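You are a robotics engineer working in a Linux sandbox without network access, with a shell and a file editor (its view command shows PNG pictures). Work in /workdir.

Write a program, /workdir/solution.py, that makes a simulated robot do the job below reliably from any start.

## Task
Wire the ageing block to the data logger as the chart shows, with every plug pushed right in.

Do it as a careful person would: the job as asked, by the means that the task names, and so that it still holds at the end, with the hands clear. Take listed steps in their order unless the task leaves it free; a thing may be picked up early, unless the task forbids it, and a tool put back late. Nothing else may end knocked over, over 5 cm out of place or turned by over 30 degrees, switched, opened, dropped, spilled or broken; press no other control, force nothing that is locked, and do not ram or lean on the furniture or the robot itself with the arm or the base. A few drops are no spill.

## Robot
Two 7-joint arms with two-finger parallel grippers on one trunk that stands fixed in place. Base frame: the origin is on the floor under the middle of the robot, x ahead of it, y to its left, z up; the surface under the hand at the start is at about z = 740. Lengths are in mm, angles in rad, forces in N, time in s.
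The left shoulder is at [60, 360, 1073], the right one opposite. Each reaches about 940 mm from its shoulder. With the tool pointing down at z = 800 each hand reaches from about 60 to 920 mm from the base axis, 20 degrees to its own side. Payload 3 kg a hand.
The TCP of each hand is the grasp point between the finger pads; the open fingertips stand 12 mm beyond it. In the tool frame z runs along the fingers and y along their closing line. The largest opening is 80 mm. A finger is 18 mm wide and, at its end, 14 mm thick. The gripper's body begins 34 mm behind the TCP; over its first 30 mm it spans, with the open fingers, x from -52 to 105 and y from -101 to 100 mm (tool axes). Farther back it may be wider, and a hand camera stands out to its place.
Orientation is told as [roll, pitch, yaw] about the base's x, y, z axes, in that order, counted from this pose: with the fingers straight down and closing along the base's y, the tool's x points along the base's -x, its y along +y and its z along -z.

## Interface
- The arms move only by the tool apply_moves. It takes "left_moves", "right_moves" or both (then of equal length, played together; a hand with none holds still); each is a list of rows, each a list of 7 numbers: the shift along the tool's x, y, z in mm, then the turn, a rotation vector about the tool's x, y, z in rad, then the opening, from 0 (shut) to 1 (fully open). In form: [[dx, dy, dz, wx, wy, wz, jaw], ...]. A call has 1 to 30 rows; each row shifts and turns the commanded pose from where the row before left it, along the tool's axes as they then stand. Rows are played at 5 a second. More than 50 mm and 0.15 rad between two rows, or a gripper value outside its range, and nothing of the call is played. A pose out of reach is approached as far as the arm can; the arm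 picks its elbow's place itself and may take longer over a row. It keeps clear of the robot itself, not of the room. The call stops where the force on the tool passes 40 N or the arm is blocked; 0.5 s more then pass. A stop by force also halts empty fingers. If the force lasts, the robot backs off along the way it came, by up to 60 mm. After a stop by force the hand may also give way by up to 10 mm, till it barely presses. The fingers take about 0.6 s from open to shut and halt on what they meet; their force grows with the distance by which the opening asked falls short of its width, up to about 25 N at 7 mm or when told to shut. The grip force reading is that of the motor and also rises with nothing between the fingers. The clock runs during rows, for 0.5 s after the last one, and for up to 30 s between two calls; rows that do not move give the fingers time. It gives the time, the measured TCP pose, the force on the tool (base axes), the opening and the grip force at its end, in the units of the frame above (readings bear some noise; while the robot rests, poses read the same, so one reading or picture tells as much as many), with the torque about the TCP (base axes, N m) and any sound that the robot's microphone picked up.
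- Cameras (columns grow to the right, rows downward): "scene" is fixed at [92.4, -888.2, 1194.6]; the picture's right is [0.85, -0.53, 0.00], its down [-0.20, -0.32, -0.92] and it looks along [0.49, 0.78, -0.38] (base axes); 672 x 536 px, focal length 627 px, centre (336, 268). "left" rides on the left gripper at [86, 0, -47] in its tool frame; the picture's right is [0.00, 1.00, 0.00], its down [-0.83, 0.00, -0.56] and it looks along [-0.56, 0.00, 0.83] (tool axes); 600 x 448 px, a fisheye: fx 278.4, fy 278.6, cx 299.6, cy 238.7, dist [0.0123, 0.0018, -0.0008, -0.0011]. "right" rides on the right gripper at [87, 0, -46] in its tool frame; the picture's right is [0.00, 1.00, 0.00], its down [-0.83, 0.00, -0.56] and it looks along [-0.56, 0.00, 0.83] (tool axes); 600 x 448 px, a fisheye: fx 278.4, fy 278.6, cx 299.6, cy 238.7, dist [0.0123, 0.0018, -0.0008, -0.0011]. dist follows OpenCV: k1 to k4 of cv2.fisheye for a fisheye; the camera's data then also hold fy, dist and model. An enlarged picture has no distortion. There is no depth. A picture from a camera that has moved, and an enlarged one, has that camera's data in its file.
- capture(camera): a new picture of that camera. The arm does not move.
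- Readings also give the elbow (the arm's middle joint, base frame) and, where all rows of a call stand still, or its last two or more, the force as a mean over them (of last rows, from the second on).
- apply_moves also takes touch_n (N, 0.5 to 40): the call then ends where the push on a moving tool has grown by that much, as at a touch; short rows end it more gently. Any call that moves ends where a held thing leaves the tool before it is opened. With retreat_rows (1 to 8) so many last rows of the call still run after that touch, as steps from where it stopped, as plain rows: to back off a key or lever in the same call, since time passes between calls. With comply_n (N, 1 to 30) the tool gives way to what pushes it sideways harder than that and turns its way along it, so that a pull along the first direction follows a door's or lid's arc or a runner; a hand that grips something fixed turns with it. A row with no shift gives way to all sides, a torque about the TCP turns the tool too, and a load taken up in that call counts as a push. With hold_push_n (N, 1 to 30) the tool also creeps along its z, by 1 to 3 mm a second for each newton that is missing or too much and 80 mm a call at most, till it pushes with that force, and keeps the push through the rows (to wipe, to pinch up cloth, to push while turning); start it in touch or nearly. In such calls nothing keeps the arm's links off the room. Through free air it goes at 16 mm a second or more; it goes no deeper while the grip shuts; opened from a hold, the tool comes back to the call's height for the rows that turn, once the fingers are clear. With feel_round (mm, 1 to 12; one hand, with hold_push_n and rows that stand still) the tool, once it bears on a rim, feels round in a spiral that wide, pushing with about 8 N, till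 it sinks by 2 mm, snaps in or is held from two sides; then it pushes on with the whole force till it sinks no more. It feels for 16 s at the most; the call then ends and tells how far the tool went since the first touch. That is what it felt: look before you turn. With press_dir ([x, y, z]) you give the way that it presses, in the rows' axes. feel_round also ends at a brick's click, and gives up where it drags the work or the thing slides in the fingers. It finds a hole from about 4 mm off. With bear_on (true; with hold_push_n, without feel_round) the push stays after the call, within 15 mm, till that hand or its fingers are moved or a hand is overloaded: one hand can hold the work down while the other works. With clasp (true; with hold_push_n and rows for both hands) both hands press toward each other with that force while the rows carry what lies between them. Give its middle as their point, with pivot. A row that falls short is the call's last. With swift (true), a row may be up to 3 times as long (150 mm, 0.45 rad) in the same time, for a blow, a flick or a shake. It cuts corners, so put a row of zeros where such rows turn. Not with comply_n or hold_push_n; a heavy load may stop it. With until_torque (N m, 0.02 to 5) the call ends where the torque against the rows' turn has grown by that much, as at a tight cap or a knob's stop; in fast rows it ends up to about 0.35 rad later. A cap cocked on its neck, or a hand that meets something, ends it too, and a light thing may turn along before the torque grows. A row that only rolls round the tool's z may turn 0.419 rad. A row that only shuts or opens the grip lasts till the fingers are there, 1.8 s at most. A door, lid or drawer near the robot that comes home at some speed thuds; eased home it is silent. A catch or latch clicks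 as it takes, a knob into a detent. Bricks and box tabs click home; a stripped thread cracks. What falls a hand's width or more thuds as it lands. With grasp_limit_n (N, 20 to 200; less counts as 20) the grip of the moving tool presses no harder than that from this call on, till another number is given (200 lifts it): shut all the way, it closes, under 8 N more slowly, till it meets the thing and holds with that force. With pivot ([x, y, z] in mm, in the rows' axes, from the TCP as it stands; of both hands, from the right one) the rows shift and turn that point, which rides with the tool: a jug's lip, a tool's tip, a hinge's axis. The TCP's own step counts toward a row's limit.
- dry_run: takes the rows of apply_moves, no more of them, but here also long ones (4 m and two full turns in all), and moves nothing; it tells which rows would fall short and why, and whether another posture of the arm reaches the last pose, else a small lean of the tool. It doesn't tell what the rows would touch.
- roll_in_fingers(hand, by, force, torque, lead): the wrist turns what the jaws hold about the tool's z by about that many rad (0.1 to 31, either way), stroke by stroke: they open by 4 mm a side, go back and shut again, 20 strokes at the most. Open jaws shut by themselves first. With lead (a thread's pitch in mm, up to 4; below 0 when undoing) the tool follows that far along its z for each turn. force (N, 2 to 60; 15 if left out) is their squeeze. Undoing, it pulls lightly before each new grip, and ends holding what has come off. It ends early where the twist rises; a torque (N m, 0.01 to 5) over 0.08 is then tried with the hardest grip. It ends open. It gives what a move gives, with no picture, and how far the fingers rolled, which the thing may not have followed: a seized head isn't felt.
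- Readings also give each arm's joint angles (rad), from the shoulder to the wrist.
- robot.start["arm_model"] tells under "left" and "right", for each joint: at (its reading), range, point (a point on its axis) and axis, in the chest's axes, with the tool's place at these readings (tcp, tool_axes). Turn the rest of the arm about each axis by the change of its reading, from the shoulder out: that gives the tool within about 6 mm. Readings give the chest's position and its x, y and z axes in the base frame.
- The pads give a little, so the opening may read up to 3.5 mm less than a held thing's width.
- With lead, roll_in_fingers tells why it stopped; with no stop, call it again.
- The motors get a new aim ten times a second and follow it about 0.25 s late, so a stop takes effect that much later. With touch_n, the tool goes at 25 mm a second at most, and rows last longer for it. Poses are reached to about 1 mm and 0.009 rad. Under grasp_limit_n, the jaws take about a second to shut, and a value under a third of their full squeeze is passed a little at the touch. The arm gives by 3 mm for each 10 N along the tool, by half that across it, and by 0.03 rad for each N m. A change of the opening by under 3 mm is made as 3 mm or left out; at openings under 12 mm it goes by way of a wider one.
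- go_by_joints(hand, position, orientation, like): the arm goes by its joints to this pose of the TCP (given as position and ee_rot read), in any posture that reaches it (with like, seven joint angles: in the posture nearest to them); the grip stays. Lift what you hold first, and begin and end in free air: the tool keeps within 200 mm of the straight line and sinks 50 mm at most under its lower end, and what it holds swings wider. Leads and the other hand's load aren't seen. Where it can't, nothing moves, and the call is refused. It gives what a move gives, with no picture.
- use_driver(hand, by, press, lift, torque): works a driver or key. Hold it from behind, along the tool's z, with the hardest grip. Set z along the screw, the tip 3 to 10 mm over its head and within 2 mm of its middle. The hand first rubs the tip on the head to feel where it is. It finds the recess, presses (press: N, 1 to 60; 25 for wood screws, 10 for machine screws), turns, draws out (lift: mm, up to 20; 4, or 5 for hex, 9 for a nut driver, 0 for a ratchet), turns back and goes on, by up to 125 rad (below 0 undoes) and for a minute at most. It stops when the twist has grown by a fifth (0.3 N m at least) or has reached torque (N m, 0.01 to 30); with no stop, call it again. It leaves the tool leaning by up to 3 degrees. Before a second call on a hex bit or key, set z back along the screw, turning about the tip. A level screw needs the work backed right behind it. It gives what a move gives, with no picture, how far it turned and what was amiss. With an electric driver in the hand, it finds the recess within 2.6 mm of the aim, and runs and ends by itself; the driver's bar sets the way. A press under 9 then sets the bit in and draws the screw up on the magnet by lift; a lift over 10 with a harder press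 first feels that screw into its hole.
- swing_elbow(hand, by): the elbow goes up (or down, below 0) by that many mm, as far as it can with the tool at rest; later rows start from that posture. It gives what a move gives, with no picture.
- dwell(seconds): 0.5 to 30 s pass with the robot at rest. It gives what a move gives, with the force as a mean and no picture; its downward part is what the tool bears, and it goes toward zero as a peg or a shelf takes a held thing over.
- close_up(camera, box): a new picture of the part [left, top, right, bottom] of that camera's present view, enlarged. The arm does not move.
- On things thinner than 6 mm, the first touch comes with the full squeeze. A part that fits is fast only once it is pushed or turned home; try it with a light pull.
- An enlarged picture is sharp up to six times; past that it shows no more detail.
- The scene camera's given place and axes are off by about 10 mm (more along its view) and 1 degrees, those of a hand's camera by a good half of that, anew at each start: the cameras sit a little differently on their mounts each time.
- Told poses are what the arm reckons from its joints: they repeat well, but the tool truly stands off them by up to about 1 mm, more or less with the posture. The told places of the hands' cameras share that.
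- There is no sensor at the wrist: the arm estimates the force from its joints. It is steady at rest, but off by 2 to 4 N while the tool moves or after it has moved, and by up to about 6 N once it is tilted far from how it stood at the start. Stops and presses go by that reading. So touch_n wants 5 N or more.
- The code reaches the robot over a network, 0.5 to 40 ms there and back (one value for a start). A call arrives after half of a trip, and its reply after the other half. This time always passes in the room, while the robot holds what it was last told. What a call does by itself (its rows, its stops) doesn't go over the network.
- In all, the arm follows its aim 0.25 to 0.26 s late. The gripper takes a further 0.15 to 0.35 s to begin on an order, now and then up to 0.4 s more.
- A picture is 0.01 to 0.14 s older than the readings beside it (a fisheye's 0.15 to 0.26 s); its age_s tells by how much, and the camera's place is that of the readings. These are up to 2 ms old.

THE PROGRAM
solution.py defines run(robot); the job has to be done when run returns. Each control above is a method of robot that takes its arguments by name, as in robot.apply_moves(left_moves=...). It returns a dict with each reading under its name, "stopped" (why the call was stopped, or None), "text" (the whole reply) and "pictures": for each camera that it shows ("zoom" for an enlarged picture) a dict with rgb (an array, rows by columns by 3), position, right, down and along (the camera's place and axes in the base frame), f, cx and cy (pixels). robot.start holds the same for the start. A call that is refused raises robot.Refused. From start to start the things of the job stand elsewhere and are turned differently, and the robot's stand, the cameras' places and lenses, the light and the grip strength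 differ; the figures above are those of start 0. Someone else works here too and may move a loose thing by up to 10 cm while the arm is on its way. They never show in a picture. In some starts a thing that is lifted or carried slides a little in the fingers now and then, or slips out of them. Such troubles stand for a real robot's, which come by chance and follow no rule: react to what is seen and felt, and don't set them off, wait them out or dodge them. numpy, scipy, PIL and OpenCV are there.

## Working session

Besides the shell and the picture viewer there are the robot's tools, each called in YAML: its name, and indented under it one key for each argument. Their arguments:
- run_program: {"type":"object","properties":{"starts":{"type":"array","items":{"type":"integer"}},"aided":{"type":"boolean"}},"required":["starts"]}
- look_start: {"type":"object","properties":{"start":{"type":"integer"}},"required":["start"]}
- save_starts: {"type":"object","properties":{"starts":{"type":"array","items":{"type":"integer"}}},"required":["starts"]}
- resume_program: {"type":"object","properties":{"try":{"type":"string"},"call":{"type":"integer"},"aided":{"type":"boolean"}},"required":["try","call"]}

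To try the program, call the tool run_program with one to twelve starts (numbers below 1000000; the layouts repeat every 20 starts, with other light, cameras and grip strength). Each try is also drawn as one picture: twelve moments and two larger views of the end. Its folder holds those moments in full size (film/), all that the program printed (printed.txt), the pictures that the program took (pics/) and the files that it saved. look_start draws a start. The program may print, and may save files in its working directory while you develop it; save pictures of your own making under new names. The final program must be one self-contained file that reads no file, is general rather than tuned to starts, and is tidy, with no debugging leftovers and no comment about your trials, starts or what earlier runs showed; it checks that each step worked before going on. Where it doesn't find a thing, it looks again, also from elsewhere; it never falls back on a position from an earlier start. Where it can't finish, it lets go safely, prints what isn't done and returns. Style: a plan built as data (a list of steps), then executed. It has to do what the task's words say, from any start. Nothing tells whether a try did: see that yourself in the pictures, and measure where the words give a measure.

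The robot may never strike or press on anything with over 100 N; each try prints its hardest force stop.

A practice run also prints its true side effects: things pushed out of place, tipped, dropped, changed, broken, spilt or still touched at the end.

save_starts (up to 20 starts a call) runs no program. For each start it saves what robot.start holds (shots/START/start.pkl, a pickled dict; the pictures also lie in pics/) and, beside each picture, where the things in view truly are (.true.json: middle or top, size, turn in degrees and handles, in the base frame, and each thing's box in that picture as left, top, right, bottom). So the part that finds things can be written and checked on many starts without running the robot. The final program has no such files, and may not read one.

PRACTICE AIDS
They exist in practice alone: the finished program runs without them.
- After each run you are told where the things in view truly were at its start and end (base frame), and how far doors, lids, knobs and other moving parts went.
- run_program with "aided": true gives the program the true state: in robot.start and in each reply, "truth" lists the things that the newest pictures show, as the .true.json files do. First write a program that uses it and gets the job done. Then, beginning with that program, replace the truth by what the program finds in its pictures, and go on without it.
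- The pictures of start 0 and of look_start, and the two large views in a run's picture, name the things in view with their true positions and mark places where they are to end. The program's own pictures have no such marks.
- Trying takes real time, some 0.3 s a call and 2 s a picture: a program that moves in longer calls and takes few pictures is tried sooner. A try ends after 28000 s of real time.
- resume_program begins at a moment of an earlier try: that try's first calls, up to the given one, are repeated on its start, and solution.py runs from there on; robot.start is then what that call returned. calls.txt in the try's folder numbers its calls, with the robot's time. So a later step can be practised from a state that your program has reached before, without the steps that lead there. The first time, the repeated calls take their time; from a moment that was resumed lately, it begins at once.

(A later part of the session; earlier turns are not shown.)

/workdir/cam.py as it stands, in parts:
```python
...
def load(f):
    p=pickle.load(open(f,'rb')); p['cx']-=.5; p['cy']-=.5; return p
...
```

View /workdir/v/m.png

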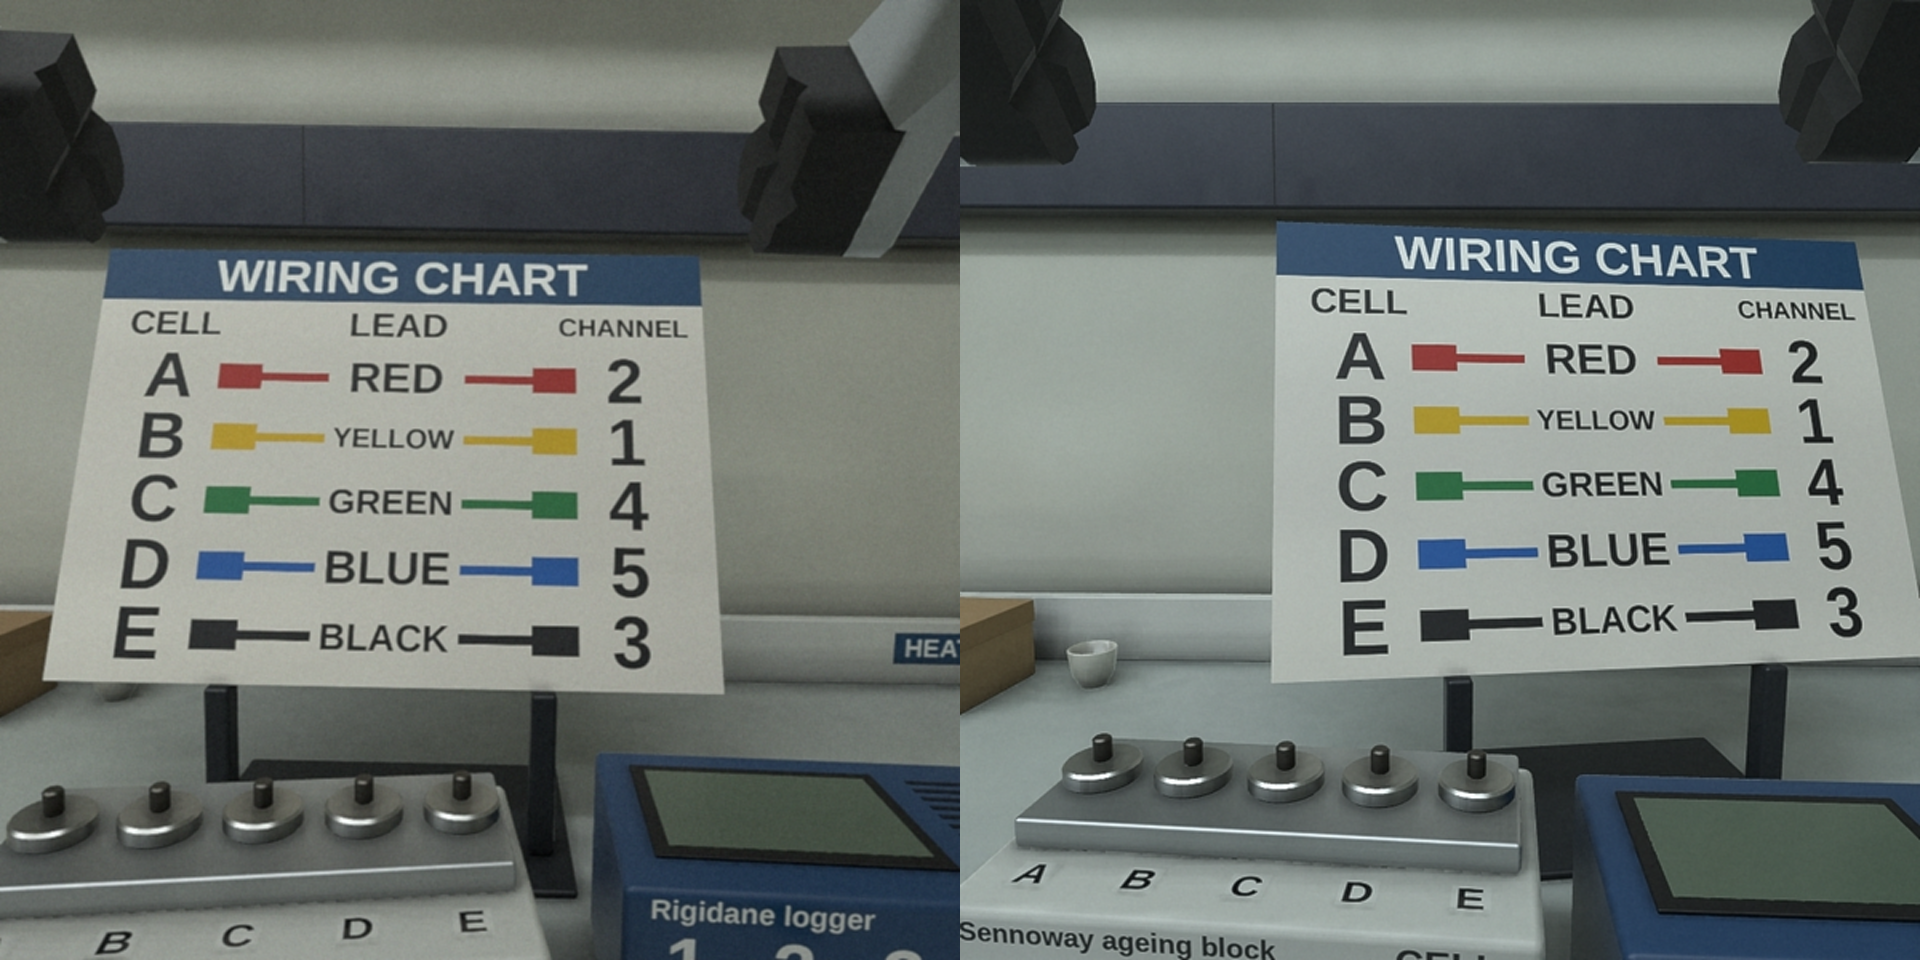

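```bash
cd /workdir; ls; cat devlib.py; cat cam.py
```

```text
__pycache__
aid1.py
ba0.py
cam.py
data
devlib.py
mont.py
pics
runs
shots
solution.py
start0
v
x0.npy
import numpy as np, pickle, cv2
from scipy.spatial.transform import Rotation as Rot
R0=np.diag([-1.,1.,-1.])
def ori(yaw=0,lean=0,roll=0):
    return Rot.from_euler('xyz',[roll,-lean,yaw],degrees=True).as_matrix()@R0
class Dev:
    def __init__(s,robot):
        s.r=robot; s.last=robot.start; s.jaw={'left':1.0,'right':1.0}; s.n=0
        for h in s.jaw: s.jaw[h]=1.0 if s.last[h+'_gripper_width']>70 else 0.0
    def pose(s,h):
        return np.array(s.last[h+'_position'],float), Rot.from_euler('xyz',s.last[h+'_ee_rot']).as_matrix()@R0
    def rows(s,h,p,R,jaw=None,step=45,n=None):
        p0,Ra=s.pose(h); p=np.array(p,float)
        rv=Rot.from_matrix(Ra.T@R).as_rotvec()
        n=n or max(1,int(np.ceil(max(np.linalg.norm(p-p0)/step,np.linalg.norm(rv)/0.14))))
        if jaw is not None: s.jaw[h]=jaw
        out=[];Rc=Ra
        for i in range(n):
            out.append([*map(float,Rc.T@(p-p0)/n),*map(float,rv/n),s.jaw[h]])
            Rc=Rc@Rot.from_rotvec(rv/n).as_matrix()
        return out
    def go(s,h,p,R,jaw=None,step=45,n=None,**k):
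        rows=s.rows(h,p,R,jaw,step,n)
        for i in range(0,len(rows),30):
            s.last=s.r.apply_moves(**{h+'_moves':rows[i:i+30]},**k)
            if s.last['stopped']: break
        print(file=open('log.txt','a'),*('go',h,np.round(p,1),'->',s.last[h+'_position'],s.last[h+'_ee_rot'],'F',s.last[h+'_force'],'w',s.last[h+'_gripper_width'],s.last['stopped'],'t',s.last['time_s']))
        return s.last
    def snap(s,cam,name,box=None):
        o=s.r.capture(camera=cam) if box is None else s.r.close_up(camera=cam,box=box)
        pic=o['pictures'][cam if box is None else 'zoom']
        pic=dict(pic); pic['read']={k:v for k,v in s.last.items() if k not in('pictures','text')}
        pickle.dump(pic,open(name+'.pkl','wb'))
        cv2.imwrite(name+'.png',pic['rgb'][...,::-1])
        return o
def unit(deg): a=np.radians(deg); return np.array([np.cos(a),np.sin(a),0.])
Z=np.array([0,0,1.])
def things(o,name): return [t for t in o.get('truth',[]) if t['name']==name]
def show(o,*names):
    for t in o.get('truth',[]):
        if any(n in t['name'] for n in names): print('   ',t['name'],t['centre'],t.get('yaw'),t.get('tilt'),t.get('foot_top_z'))
import numpy as np, pickle, cv2
def load(f):
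    p=pickle.load(open(f,'rb')); p['cx']-=.5; p['cy']-=.5; return p
def axes(p): return np.array([p['right'],p['down'],p['along']],float)
def project(p,X):
    c=(np.asarray(X,float)-p['position'])@axes(p).T
    if p.get('model')=='fisheye':
        r=np.hypot(c[...,0],c[...,1])+1e-9; th=np.arctan2(r,c[...,2]); k=p['dist']; t2=th*th
        td=th*(1+t2*(k[0]+t2*(k[1]+t2*(k[2]+t2*k[3]))))
        return np.stack([p['cx']+p['f']*td*c[...,0]/r,p['cy']+p['fy']*td*c[...,1]/r],-1)
    return np.stack([p['cx']+p['f']*c[...,0]/c[...,2],p['cy']+p['f']*c[...,1]/c[...,2]],-1)
def ray(p,uv):
    uv=np.asarray(uv,float)
    x=(uv[...,0]-p['cx'])/p['f']; y=(uv[...,1]-p['cy'])/p.get('fy',p['f'])
    if p.get('model')=='fisheye':
        td=np.hypot(x,y)+1e-9; th=td.copy(); k=p['dist']
        for _ in range(6):
            t2=th*th; th=td/(1+t2*(k[0]+t2*(k[1]+t2*(k[2]+t2*k[3]))))
        d=np.stack([np.sin(th)*x/td,np.sin(th)*y/td,np.cos(th)],-1)
    else:
        d=np.stack([x,y,np.ones_like(x)],-1); d/=np.linalg.norm(d,axis=-1,keepdims=True)
    return d@axes(p)
def tri(obs):
    A=np.zeros((3,3));b=np.zeros(3)
    for p,uv in obs:
        d=ray(p,uv);M=np.eye(3)-np.outer(d,d);A+=M;b+=M@p['position']
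    return np.linalg.solve(A,b)
def onplane(p,uv,p0,n):
    d=ray(p,uv); t=(np.asarray(p0)-p['position'])@n/(d@n)
    return p['position']+d*t[...,None]
def rect(p,o,ex,ey,w,h,res):
    u,v=np.meshgrid((np.arange(int(w*res))+.5)/res-w/2,(np.arange(int(h*res))+.5)/res-h/2)
    X=np.asarray(o)+u[...,None]*np.asarray(ex)+v[...,None]*np.asarray(ey)
    uv=project(p,X).astype(np.float32)
    return cv2.remap(p['rgb'],uv[...,0],uv[...,1],cv2.INTER_CUBIC)
```

```bash
cd /workdir; cat aid1.py; cat ba0.py; cat solution.py; cat mont.py; ls runs data/0
```

```text
import sys; sys.path.insert(0,'/workdir')
from devlib import *
def wrap(a): return (a+180)%360-180
class A(Dev):
    def boxes(s):
        s.box={}
        s.go('left',[400,350,1000],ori(0,0)); s.go('right',[400,-350,1000],ori(0,0))
        for h,y in(('right',-200),('left',150)):
            s.go(h,[480,y,900],ori(0,15))
            for t in s.r.capture(camera=h)['truth']:
                if t['name'] in('ageing block','data logger'): s.box[t['name']]=t
            s.park(h)
        print(s.box)
    def park(s,h): s.go(h,[420,380 if h=='left' else -380,1000],ori(0,0))
    def plugs(s,col,h):
        P={}
        for c in(h,'scene'):
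            for t in s.r.capture(camera=c)['truth']:
                if t['name']==col+' plug': P[tuple(t['centre'])]=t
        P=[t for t in P.values() if t['centre'][2]<770]
        print(col,[(t['centre'],t['yaw'],t['tilt']) for t in P])
        return P
    def sock(s,l):
        t=s.box['ageing block' if l in'ABCDE' else 'data logger']; k='ABCDE12345'.index(l)%5
        b=t['yaw']+90
        return np.array([*t['centre'][:2],785.])-unit(b)*60+unit(b-90)*40*(k-2),b
    def wire(s,h,t,l,tag,H=60):
        c=np.array([*t['centre'][:2],t['centre'][2]+7]); a=wrap(t['yaw']+90); g=c-unit(a)*10
        s.go(h,[*g[:2],920],ori(a,20),jaw=.45)
        s.go(h,g+Z*30,ori(a,20)); s.go(h,g,ori(a,20),step=10); s.r.dwell(seconds=.5); s.snap(h,tag+'_0')
        s.go(h,g,ori(a,20),jaw=0)
        p,b=s.sock(l); n=unit(b)
        s.go(h,g+Z*20,ori(a,20),step=10)
        s.go(h,[*g[:2],880],ori(a,20),step=25)
        t=p+Z*7-n*(23+15+8)
        s.go(h,[*(t-n*30)[:2],880],ori(b,20),step=25)
        s.go(h,t-n*10,ori(b,20),step=20)
        s.go(h,t,ori(b,20),step=5); s.r.dwell(seconds=.5)
        o=s.snap(h,tag+'_1'); print([(x['centre'],x['yaw'],x['tilt']) for x in o['truth'] if 'plug' in x['name'] and np.linalg.norm(x['centre']-t)<25], p-n*38+0)
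        o=s.go(h,t+n*29,ori(b,20),step=2.5); print((o[h+'_position']-p)@n)
        s.snap(h,tag+'_2')
        q,R=s.pose(h); s.go(h,q-n*4,R); q,R=s.pose(h); s.go(h,q,R,jaw=.34)
        s.go(h,q+Z*40-n*10,R,step=15); s.go(h,q+Z*130-n*50,R)
        o=s.snap(h,tag+'_3'); print('RESULT',tag,[(round((x['centre']-p)@n,1),x['centre'],x['yaw'],x['tilt']) for x in o['truth'] if 'plug' in x['name'] and np.linalg.norm(x['centre']-p)<35],[(x['name'],x['centre'],x['yaw']) for x in o['truth'] if x['name'] in s.box])
        for x in o['truth']:
            if x['name'] in s.box: s.box[x['name']]=x
        s.park(h); s.snap('scene',tag+'_4')
from cam import *
from mont import mont
from scipy.spatial.transform import Rotation as Rot
from scipy.optimize import least_squares
R0=np.diag([-1.,1.,-1.])
R='runs/003_start0/'
def sock_t(kind,res):
    s=4*res
    bg,pl,ho={'L':(50,130,20),'B':(125,85,25)}[kind]
    im=np.full((int(26*s),int(36*s)),bg,np.uint8)
    cv2.rectangle(im,(2*s,2*s),(34*s-1,24*s-1),pl,-1)
    for u in(-5.6,5.6): cv2.circle(im,(int((18+u)*s*16-8),int(13*s*16-8)),int(2.8*s*16),ho,-1,cv2.LINE_AA,4)
    return cv2.GaussianBlur(cv2.resize(im,None,fx=.25,fy=.25,interpolation=cv2.INTER_AREA),(0,0),.5*res)
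def corr(p,x):
    q=dict(p); A=axes(p); Rt=Rot.from_euler('xyz',p['read']['right_ee_rot']).as_matrix()@R0
    q['position']=p['position']+Rt@x[:3]; A=A@(Rt@Rot.from_rotvec(x[3:6]).as_matrix()@Rt.T).T
    q['right'],q['down'],q['along']=A; return q
def peak(m):
    _,s,_,(j,i)=cv2.minMaxLoc(m)
    if not(0<i<m.shape[0]-1 and 0<j<m.shape[1]-1): return 0,j,i
    f=lambda a,b,c:.5*(a-c)/(a-2*b+c)
    return s,j+f(*m[i,j-1:j+2]),i+f(*m[i-1:i+2,j])
def sock(b,k,z,pitch):
    ex=np.array([np.sin(b[2]),-np.cos(b[2]),0]); return np.array([b[0],b[1],z])+ex*pitch*(k-2),ex
pics=[load(R+f'{a}{k}.pkl') for k in range(8) for a in 'bz']
x=np.array([0,0,0,0,0,0,623,-166,-.18,575,58,.03,787,40,1.])
for it in range(3):
    obs=[]
    for n,p in enumerate(pics):
        q=corr(p,x)
        for bi,kind in enumerate('LB'):
            for k in range(5):
                c,ex=sock(x[6+3*bi:9+3*bi],k,x[12],x[13])
                W=(60,56) if it==0 else (44,34)
                im=cv2.cvtColor(rect(q,c,ex,[0,0,-1],*W,3),cv2.COLOR_RGB2GRAY)
                m=cv2.matchTemplate(im,sock_t(kind,3),cv2.TM_CCOEFF_NORMED)
                s,j,i=peak(m)
                if s>.88: obs.append((n,bi,k,project(q,c+ex*(j-(m.shape[1]-1)/2)/3-np.array([0,0,1])*(i-(m.shape[0]-1)/2)/3)))
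    def res(x):
        Q=[corr(p,x) for p in pics]
        for q in Q: q['f']=q['f']*x[14]; q['fy']=q.get('fy',q['f']/x[14])*x[14]
        r=[]
        for n,bi,k,uv in obs:
            c,_=sock(x[6+3*bi:9+3*bi],k,x[12],x[13]); r.append((project(Q[n],c)-uv)/Q[n]['f']*np.linalg.norm(c-Q[n]['position']))
        return np.ravel(r)
    o=least_squares(res,x,loss='soft_l1',f_scale=.5,x_scale='jac');x=o.x
    print(len(obs),x.round(3),res(x).std())
r=res(x).reshape(-1,2)
for n in range(16):
    m=[i for i,o_ in enumerate(obs) if o_[0]==n]
    if m: print(n,len(m),r[m].mean(0).round(2),r[m].std(0).round(2))
print(np.sqrt(np.diag(np.linalg.inv(o.jac.T@o.jac)))*.3)
for p in pics[::2]:
    Rt=Rot.from_euler('xyz',p['read']['right_ee_rot']).as_matrix()@R0
    print((Rt.T@(p['position']-p['read']['right_position'])).round(2),(axes(p)@Rt).round(4).ravel())
np.save('x0.npy',x)
import sys; sys.path.insert(0,'/workdir')
from devlib import *
import json
def run(robot):
    d=Dev(robot); T={}
    def look(h,name,p,o,jaw=None,box=None):
        d.go(h,p,o,jaw=jaw); robot.dwell(seconds=.5); r=d.snap(h,name)
        for t in r['truth']: T[t['name']+str(t['centre'] if 'plug' in t['name'] else '')]=t
        if box: d.snap(h,name+'z',box)
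    d.go('left',[380,380,1020],ori(0,0)); d.go('right',[380,-380,1020],ori(0,0))
    look('left','l0',[480,380,1000],ori(0,5))
    look('right','r0',[480,-380,1000],ori(0,5))
    d.go('left',[350,480,1020],ori(0,0))
    look('right','r1',[420,-20,950],ori(0,30),box=[110,60,490,345])
    look('right','r2',[430,-20,1050],ori(0,50),box=[150,130,450,354])
    look('right','r3',[470,-180,900],ori(0,15))
    look('right','r4',[470,100,900],ori(0,15))
    json.dump(list(T.values()),open('truth.json','w'))
import sys,cv2,numpy as np
def mont(files,out,cols=3,h=None):
    ims=[cv2.imread(f) if isinstance(f,str) else f for f in files]
    if h: ims=[cv2.resize(i,(int(i.shape[1]*h/i.shape[0]),h),interpolation=cv2.INTER_AREA if h<i.shape[0] else cv2.INTER_CUBIC) for i in ims]
    H=max(i.shape[0] for i in ims);W=max(i.shape[1] for i in ims)
    rows=(len(ims)+cols-1)//cols
    M=np.zeros((rows*H,cols*W,3),np.uint8)
    for k,i in enumerate(ims): M[k//cols*H:k//cols*H+i.shape[0],k%cols*W:k%cols*W+i.shape[1]]=i
    cv2.imwrite(out,M)
if __name__=='__main__':
    mont(sys.argv[4:],sys.argv[1],int(sys.argv[2]),int(sys.argv[3]) or None)
data/0:
calls.txt
film
film.png
l0.pkl
l0.png
pics
printed.txt
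r0.pkl
r0.png
r1.pkl
r1.png
r1z.pkl
r1z.png
r2.pkl
r2.png
r2z.pkl
r2z.png
r3.pkl
r3.png
r4.pkl
r4.png
solution.py
truth.json

runs:
002_start0
003_start0
004_start0
005_start0
006_start9
007_start9
008_start0
008_start1
008_start2
008_start3
008_start4
008_start5
008_start6
008_start7
008_start8
008_start9
009_start10
009_start11
009_start12
009_start13
009_start14
009_start15
009_start16
009_start17
009_start18
009_start19
```

```bash
cd /workdir; python mont.py v/m.png 3 448 data/0/l0.png data/0/r0.png data/0/r1.png data/0/r1z.png data/0/r2z.png data/0/r3.png; cat data/0/truth.json | head -c 3000
```

```text
[{"name": "red lead", "centre": [504.0, -344.0, 742.0], "corners": [[619.0, -332.0, 746.0], [412.0, -317.0, 742.0], [409.0, -355.0, 742.0], [613.0, -381.0, 746.0]], "top_z": 746.0}, {"name": "red plug", "centre": [645.0, -335.0, 746.0], "size": [22.0, 13.0, 56.0], "yaw": -97.0, "tilt": 90, "foot_top_z": [740.0, 753.0]}, {"name": "red plug", "centre": [639.0, -384.0, 746.0], "size": [22.0, 13.0, 56.0], "yaw": -97.0, "tilt": 90, "foot_top_z": [740.0, 753.0]}, {"name": "yellow lead", "centre": [457.0, 398.0, 742.0], "corners": [[572.0, 389.0, 746.0], [371.0, 441.0, 742.0], [364.0, 405.0, 742.0], [558.0, 342.0, 746.0]], "top_z": 746.0}, {"name": "yellow plug", "centre": [597.0, 382.0, 746.0], "size": [22.0, 13.0, 56.0], "yaw": -107.0, "tilt": 90, "foot_top_z": [740.0, 753.0]}, {"name": "yellow plug", "centre": [583.0, 334.0, 746.0], "size": [22.0, 13.0, 56.0], "yaw": -107.0, "tilt": 90, "foot_top_z": [740.0, 753.0]}, {"name": "green lead", "centre": [561.0, -12.0, 742.0], "corners": [[596.0, 77.0, 742.0], [562.0, 85.0, 742.0], [514.0, -109.0, 746.0], [558.0, -133.0, 746.0]], "top_z": 746.0}, {"name": "green plug", "centre": [545.0, -156.0, 746.0], "size": [22.0, 13.0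, 56.0], "yaw": 151.0, "tilt": 90, "foot_top_z": [740.0, 753.0]}, {"name": "green plug", "centre": [502.0, -131.0, 746.0], "size": [22.0, 13.0, 56.0], "yaw": 151.0, "tilt": 90, "foot_top_z": [740.0, 753.0]}, {"name": "blue lead", "centre": [442.0, 282.0, 742.0], "corners": [[557.0, 269.0, 746.0], [361.0, 331.0, 742.0], [346.0, 297.0, 741.0], [541.0, 222.0, 746.0]], "top_z": 746.0}, {"name": "blue plug", "centre": [581.0, 261.0, 746.0], "size": [22.0, 13.0, 56.0], "yaw": -109.0, "tilt": 90, "foot_top_z": [740.0, 753.0]}, {"name": "blue plug", "centre": [565.0, 214.0, 746.0], "size": [22.0, 13.0, 56.0], "yaw": -109.0, "tilt": 90, "foot_top_z": [740.0, 753.0]}, {"name": "black lead", "centre": [530.0, -558.0, 742.0], "corners": [[640.0, -523.0, 746.0], [615.0, -480.0, 746.0], [437.0, -590.0, 742.0], [457.0, -619.0, 742.0]], "top_z": 746.0}, {"name": "black plug", "centre": [638.0, -467.0, 746.0], "size": [22.0, 13.0, 56.0], "yaw": -60.0, "tilt": 90, "foot_top_z": [740.0, 753.0]}, {"name": "black plug", "centre": [663.0, -510.0, 746.0], "size": [22.0, 13.0, 56.0], "yaw": -60.0, "tilt": 90, "foot_top_z": [740.0, 753.0]}, {"name": "ageing block", "centre": [654.0, 49.0, 800.0], "size": [210.0, 120.0, 120.0], "yaw": -89.0, "tilt": 0, "foot_top_z": [740.0, 860.0]}, {"name": "data logger", "centre": [701.0, -190.0, 790.0], "size": [210.0, 120.0, 100.0], "yaw": -101.0, "tilt": 0, "foot_top_z": [740.0, 840.0]}]
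```

View /workdir/v/m.png

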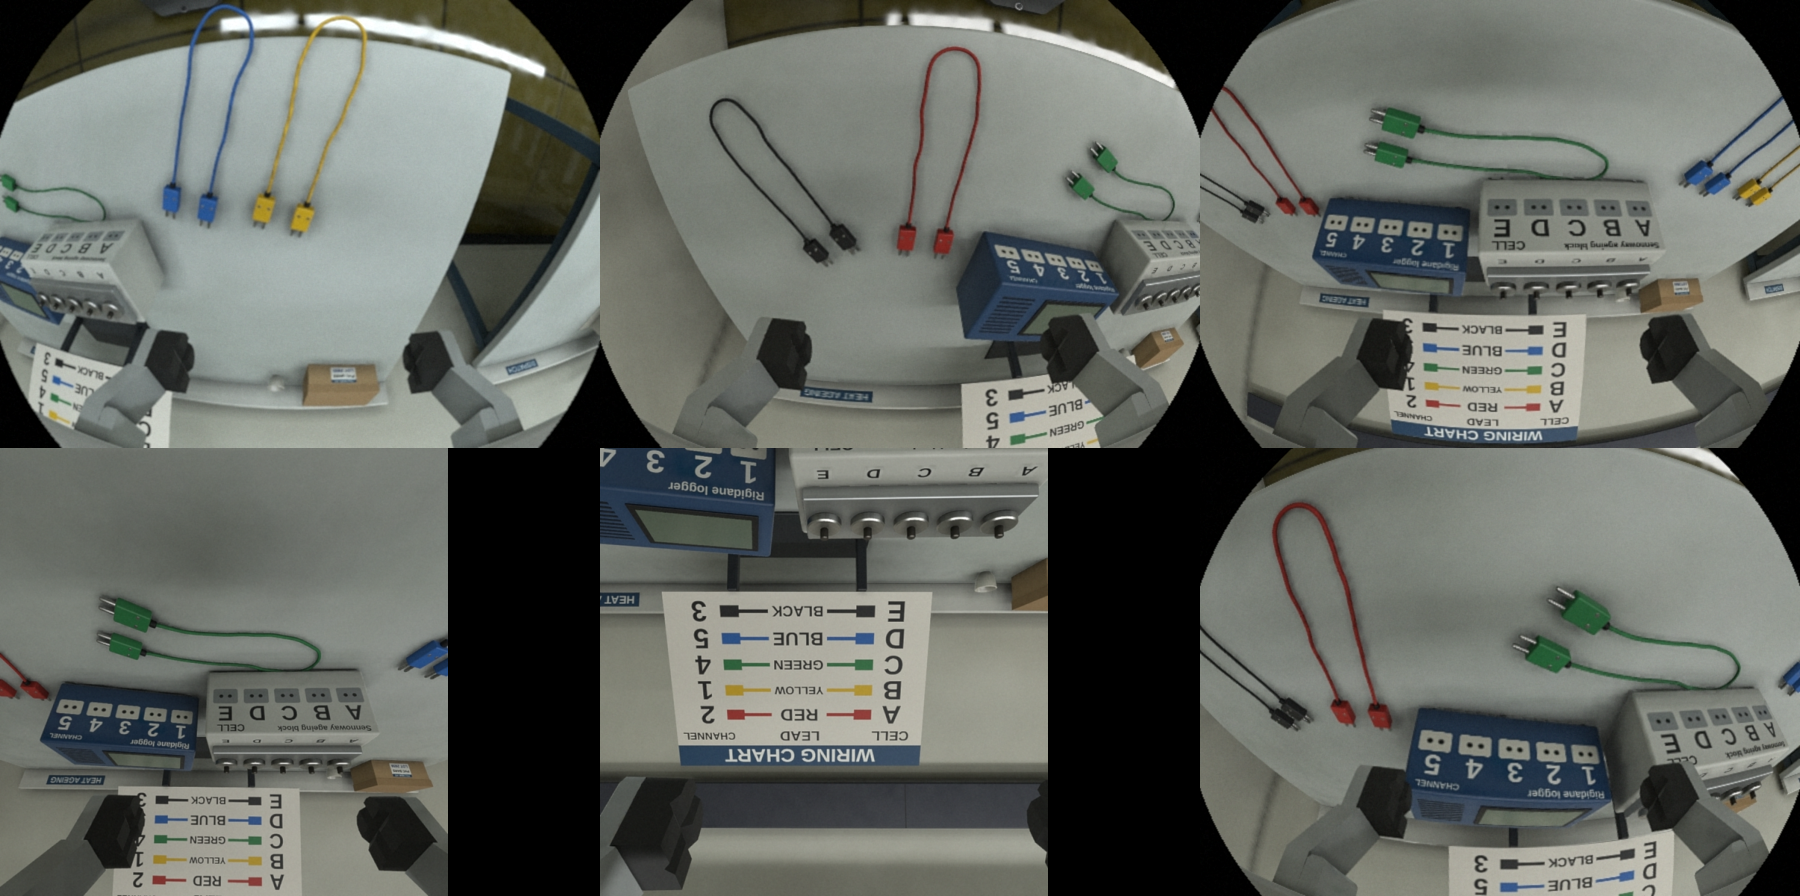

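View /workdir/start0/pics/000_scene.png

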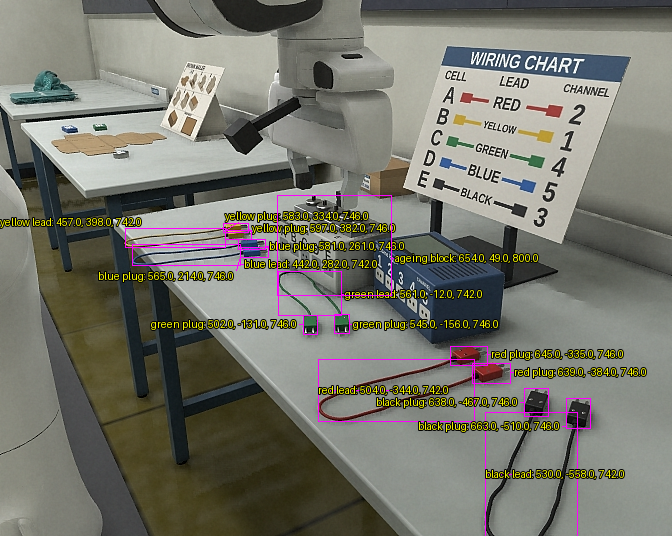

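```bash
cd /workdir; python -c "
import pickle,json
s=pickle.load(open('shots/0/start.pkl','rb'))
print(s.keys())
print(json.dumps(s['arm_model']))
for i in range(20):
    s=pickle.load(open(f'shots/{i}/start.pkl','rb'))
    print(i,s['left_position'],s['right_position'],s['chest position'] if 'chest position' in s else s.get('chest_position'),s['left_ee_rot'],s['right_ee_rot'])
"; cat runs/007_start9/calls.txt | head -20
```

```text
dict_keys(['stopped', 'text', 'time_s', 'left_position', 'left_ee_rot', 'left_force', 'left_ft_torque', 'left_gripper_width', 'left_grip_force', 'left_joint angles', 'left_elbow', 'right_position', 'right_ee_rot', 'right_force', 'right_ft_torque', 'right_gripper_width', 'right_grip_force', 'right_joint angles', 'right_elbow', 'chest position', 'chest axes', 'pictures', 'arm_model'])
{"left": {"at": [0.31608, 0.22602, 0.0946, 1.63485, -0.02199, 1.28194, 0.41417], "range": [[-2.86234, 2.86234], [-1.72788, 1.72788], [-2.86234, 2.86234], [0.10472, 3.03687], [-2.86234, 2.86234], [-0.57596, 3.12414], [-3.64774, 2.07694]], "point": [[60.0, 360.0, 0.0], [60.0, 360.0, 0.0], [127.3, 338.0, 308.0], [201.0, 305.7, 289.6], [560.1, 149.7, 259.2], [560.1, 149.7, 259.2], [640.7, 114.2, 152.1]], "axis": [[0.0, 0.0, -1.0], [0.3108, 0.9505, 0.0], [-0.213, 0.0697, -0.9746], [0.3969, 0.9176, -0.0212], [-0.8774, 0.386, 0.285], [0.4027, 0.9153, 0.0], [0.0002, -0.0001, 1.0]], "slides": [false, false, false, false, false, false, false], "tcp": [640.6, 114.3, 52.1], "tool_axes": [[-1.0, 0.0003, 0.0002], [0.0003, 1.0, 0.0001], [-0.0002, 0.0001, -1.0]]}, "right": {"at": [0.04241, -0.50894, 0.07767, 2.7091, 0.04712, 0.93916, 0.08133], "range": [[-2.86234, 2.86234], [-1.72788, 1.72788], [-2.86234, 2.86234], [0.10472, 3.03687], [-2.86234, 2.86234], [-0.57596, 3.12414], [-3.64774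, 2.07694]], "point": [[60.0, -360.0, 0.0], [60.0, -360.0, 0.0], [-93.9, -366.5, 275.9], [-22.4, -357.1, 316.0], [334.9, -323.6, 156.4], [334.9, -323.6, 156.4], [422.8, -316.3, 49.5]], "axis": [[0.0, 0.0, 1.0], [-0.0424, 0.9991, 0.0], [-0.4869, -0.0207, 0.8732], [-0.1099, 0.9932, -0.0378], [0.8052, 0.0667, -0.5892], [-0.0824, 0.9966, 0.0003], [0.0015, 0.0004, -1.0]], "slides": [false, false, false, false, false, false, false], "tcp": [422.9, -316.3, -50.5], "tool_axes": [[-1.0, -0.0011, -0.0015], [-0.0012, 1.0, 0.0004], [0.0015, 0.0004, -1.0]]}}
0 [640.8, 114.0, 1125.1] [422.9, -316.3, 1022.4] [0.1, 0.0, 1073.1] [0.0, 0.0, 0.0] [0.0, -0.002, 0.002]
1 [541.9, 167.2, 1076.2] [520.4, -291.8, 1082.5] [0.1, -0.1, 1073.0] [0.0, 0.002, 0.0] [0.0, 0.0, 0.0]
2 [643.9, 220.5, 1122.0] [456.4, -273.2, 1079.6] [-0.0, 0.0, 1072.8] [0.0, 0.001, -0.002] [0.0, 0.0, 0.0]
3 [476.3, 219.2, 1068.4] [528.3, -255.1, 1125.1] [-0.0, 0.0, 1073.1] [0.0, 0.0, 0.0] [0.0, 0.0, 0.0]
4 [564.6, 185.2, 1049.5] [470.3, -251.4, 1074.7] [-0.0, 0.0, 1073.2] [0.0, 0.0, 0.0] [0.0, 0.0, 0.0]
5 [609.6, 248.3, 1021.7] [577.7, -287.3, 1024.9] [0.2, 0.0, 1073.1] [0.0, 0.0, 0.0] [0.002, -0.002, 0.0]
6 [543.1, 236.3, 1029.4] [566.2, -253.9, 1129.0] [-0.1, 0.0, 1072.9] [0.0, 0.0, -0.002] [0.005, -0.002, -0.007]
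7 [609.2, 309.1, 1051.6] [598.7, -183.7, 1109.9] [-0.0, 0.0, 1073.0] [0.0, 0.0, 0.0] [0.001, 0.0, -0.002]
8 [610.2, 327.9, 1110.5] [598.4, -209.0, 1069.2] [0.0, -0.0, 1073.0] [0.0, 0.0, 0.0] [0.0, 0.0, 0.0]
9 [516.3, 139.7, 1040.8] [560.4, -211.7, 1129.3] [0.2, -0.1, 1073.0] [0.002, 0.0, -0.002] [0.0, 0.0, 0.0]
10 [686.7, 126.2, 1083.2] [456.2, -308.2, 1091.7] [-0.2, 0.1, 1073.0] [0.0, 0.0, -0.002] [0.0, 0.0, -0.002]
11 [486.0, 169.2, 1073.9] [483.0, -275.5, 1062.2] [0.0, -0.0, 1073.1] [0.0, 0.0, 0.0] [0.0, 0.0, 0.0]
12 [643.2, 152.0, 1095.6] [527.9, -366.6, 1042.4] [0.1, -0.0, 1072.8] [0.002, -0.002, 0.0] [0.0, 0.0, 0.0]
13 [668.3, 182.3, 1122.1] [417.5, -317.3, 1128.8] [-0.1, 0.0, 1073.1] [0.0, 0.0, 0.0] [0.0, 0.0, -0.002]
14 [616.1, 177.4, 1043.8] [566.1, -297.2, 1054.0] [0.1, 0.1, 1073.1] [0.0, 0.0, 0.0] [0.0, 0.0, 0.001]
15 [643.2, 133.2, 1087.0] [506.4, -374.4, 1102.2] [-0.1, 0.0, 1072.9] [0.0, 0.0, -0.002] [0.0, 0.0, 0.0]
16 [590.6, 237.1, 1065.9] [626.7, -262.8, 1122.4] [-0.0, 0.1, 1072.9] [-0.002, 0.002, 0.0] [0.0, 0.0, -0.001]
17 [499.7, 223.4, 1088.5] [557.0, -221.3, 1085.5] [-0.1, -0.0, 1072.8] [0.0, 0.0, 0.0] [0.0, 0.0, 0.0]
18 [592.9, 249.3, 1029.6] [570.4, -362.1, 1091.7] [-0.1, 0.1, 1073.0] [0.0, 0.002, 0.002] [0.0, 0.0, 0.0]
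19 [540.2, 111.3, 1041.2] [573.2, -320.3, 1045.1] [0.1, -0.1, 1073.0] [0.0, 0.0, 0.0] [0.0, 0.0, -0.002]
1 2.5 s apply_moves
2 5.0 s apply_moves
3 6.6 s apply_moves
4 6.6 s capture
5 8.2 s apply_moves
6 9.9 s apply_moves
7 9.9 s capture
8 11.7 s apply_moves
9 11.7 s capture
10 11.7 s capture
11 15.8 s apply_moves
12 17.9 s apply_moves
13 19.0 s apply_moves
14 20.0 s dwell
15 20.0 s capture
16 21.2 s apply_moves
17 22.1 s apply_moves
18 23.6 s apply_moves
19 26.7 s apply_moves
20 28.2 s apply_moves
```

```bash
cd /workdir; cat > lay.py <<'E'
import json,numpy as np,glob
def unit(d): a=np.radians(d); return np.array([np.cos(a),np.sin(a)])
def boxes(i):
    T=json.load(open(f'data/{i}/truth.json'))
    for f in glob.glob(f'shots/{i}/pics/*.true.json')+glob.glob(f'shots/{i}/*.true.json'):
        j=json.load(open(f)); j=j['things'] if isinstance(j,dict) and 'things' in j else j
        T=T+[t for t in j if isinstance(t,dict)]
    B={}
    for t in T:
        if t['name'] in('ageing block','data logger','wiring chart') and t['name'] not in B: B[t['name']]=t
    return B
def wristd(h,p,b,lean=24):
    z=np.array([*(unit(b)*np.sin(np.radians(lean))),-np.cos(np.radians(lean))])
    d=np.array(p)-207*z-np.array([60,360*h,1073]); a=d@z; pp=np.sqrt(d@d-a*a)
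    return np.hypot(a,pp-88)
if __name__=='__main__':
  for i in range(20):
    B=boxes(i); bb=[B['ageing block'],B['data logger']]
    out=[];R=[]
    for n,(t,o) in enumerate((bb,bb[::-1])):
        b=t['yaw']+90; ob=o['yaw']+90
        u,v=np.meshgrid(np.linspace(-105,105,211),np.linspace(-60,60,13))
        P=np.array(o['centre'][:2])+u.ravel()[:,None]*unit(ob-90)+v.ravel()[:,None]*unit(ob)
        for k in range(5):
            s=np.array(t['centre'][:2])-60*unit(b)+40*(k-2)*unit(b-90)
            m=abs((P-s)@unit(b-90))<106
            if (n,k) in((0,3),(0,4),(1,0),(1,1)): out.append(round(-((P[m]-s)@unit(b)).min()) if m.any() else None)
            if (n,k) in((0,0),(0,4)): R.append(round(wristd(-1,[*(s-20*unit(b)),792],b)))
            if (n,k) in((1,0),(1,4)): R.append(round(wristd(1,[*(s-20*unit(b)),792],b)))
    c=B.get('wiring chart')
    print(i,'blk',bb[0]['centre'][:2],bb[0]['yaw']+90,'log',bb[1]['centre'][:2],bb[1]['yaw']+90,'proud D,E,1,2',out,'wrist A,E(R) 1,5(L)',R,c and (c['centre'],c['yaw']+90))
E
python lay.py
```

```text
0 blk [654.0, 49.0] 1.0 log [701.0, -190.0] -11.0 proud D,E,1,2 [-62, -53, 85, 76] wrist A,E(R) 1,5(L) [575, 473, 593, 683] None
1 blk [807.0, 50.0] 1.0 log [746.0, -190.0] -3.0 proud D,E,1,2 [59, 62, -52, -55] wrist A,E(R) 1,5(L) [685, 600, 628, 733] None
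2 blk [737.0, 106.0] 9.0 log [729.0, -152.0] -4.0 proud D,E,1,2 [25, 34, -5, -14] wrist A,E(R) 1,5(L) [650, 571, 591, 691] None
3 blk [690.0, 104.0] -4.0 log [700.0, -142.0] -14.0 proud D,E,1,2 [-44, -37, 61, 54] wrist A,E(R) 1,5(L) [653, 536, 563, 639] None
4 blk [657.0, 105.0] 10.0 log [688.0, -139.0] -5.0 proud D,E,1,2 [-13, -2, 39, 29] wrist A,E(R) 1,5(L) [594, 507, 552, 652] None
5 blk [693.0, 152.0] -3.0 log [670.0, -93.0] -5.0 proud D,E,1,2 [7, 8, -4, -5] wrist A,E(R) 1,5(L) [688, 568, 510, 607] None
6 blk [729.0, 148.0] 6.0 log [783.0, -95.0] 4.0 proud D,E,1,2 [-32, -30, 35, 33] wrist A,E(R) 1,5(L) [683, 588, 604, 710] None
7 blk [729.0, 155.0] -1.0 log [733.0, -93.0] -6.0 proud D,E,1,2 [-17, -14, 25, 21] wrist A,E(R) 1,5(L) [707, 595, 560, 646] None
8 blk [808.0, 150.0] 13.0 log [787.0, -101.0] 2.0 proud D,E,1,2 [60, 67, -41, -49] wrist A,E(R) 1,5(L) [721, 654, 609, 712] None
9 blk [751.0, 95.0] 6.0 log [736.0, -138.0] 1.0 proud D,E,1,2 [32, 36, -23, -26] wrist A,E(R) 1,5(L) [660, 576, 590, 700] None
10 blk [640.0, 47.0] -4.0 log [624.0, -185.0] -2.0 proud D,E,1,2 [3, 3, -4, -4] wrist A,E(R) 1,5(L) [578, 463, 539, 659] ([839.0, -122.0, 936.0], 8.0)
11 blk [770.0, 96.0] -2.0 log [827.0, -142.0] -2.0 proud D,E,1,2 [-65, -65, 65, 65] wrist A,E(R) 1,5(L) [696, 593, 663, 757] None
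12 blk [621.0, 56.0] 6.0 log [664.0, -193.0] -3.0 proud D,E,1,2 [-33, -27, 47, 41] wrist A,E(R) 1,5(L) [545, 451, 571, 685] ([831.0, 30.0, 936.0], -1.0)
13 blk [780.0, -11.0] -2.0 log [757.0, -246.0] -4.0 proud D,E,1,2 [12, 13, -8, -10] wrist A,E(R) 1,5(L) [635, 549, 672, 780] None
14 blk [633.0, 47.0] -8.0 log [641.0, -197.0] -6.0 proud D,E,1,2 [-38, -38, 37, 37] wrist A,E(R) 1,5(L) [585, 461, 556, 667] None
15 blk [762.0, 47.0] 13.0 log [730.0, -197.0] 1.0 proud D,E,1,2 [69, 78, -47, -56] wrist A,E(R) 1,5(L) [620, 565, 623, 740] None
16 blk [602.0, 143.0] 5.0 log [582.0, -94.0] -3.0 proud D,E,1,2 [29, 34, -14, -20] wrist A,E(R) 1,5(L) [604, 492, 446, 559] None
17 blk [803.0, 209.0] 2.0 log [752.0, -28.0] -8.0 proud D,E,1,2 [44, 51, -27, -34] wrist A,E(R) 1,5(L) [788, 683, 545, 612] None
18 blk [553.0, 91.0] 3.0 log [615.0, -146.0] -2.0 proud D,E,1,2 [-58, -54, 66, 63] wrist A,E(R) 1,5(L) [541, 424, 505, 623] None
19 blk [677.0, 44.0] -7.0 log [645.0, -190.0] 0.0 proud D,E,1,2 [16, 16, -20, -20] wrist A,E(R) 1,5(L) [609, 492, 558, 681] None
```

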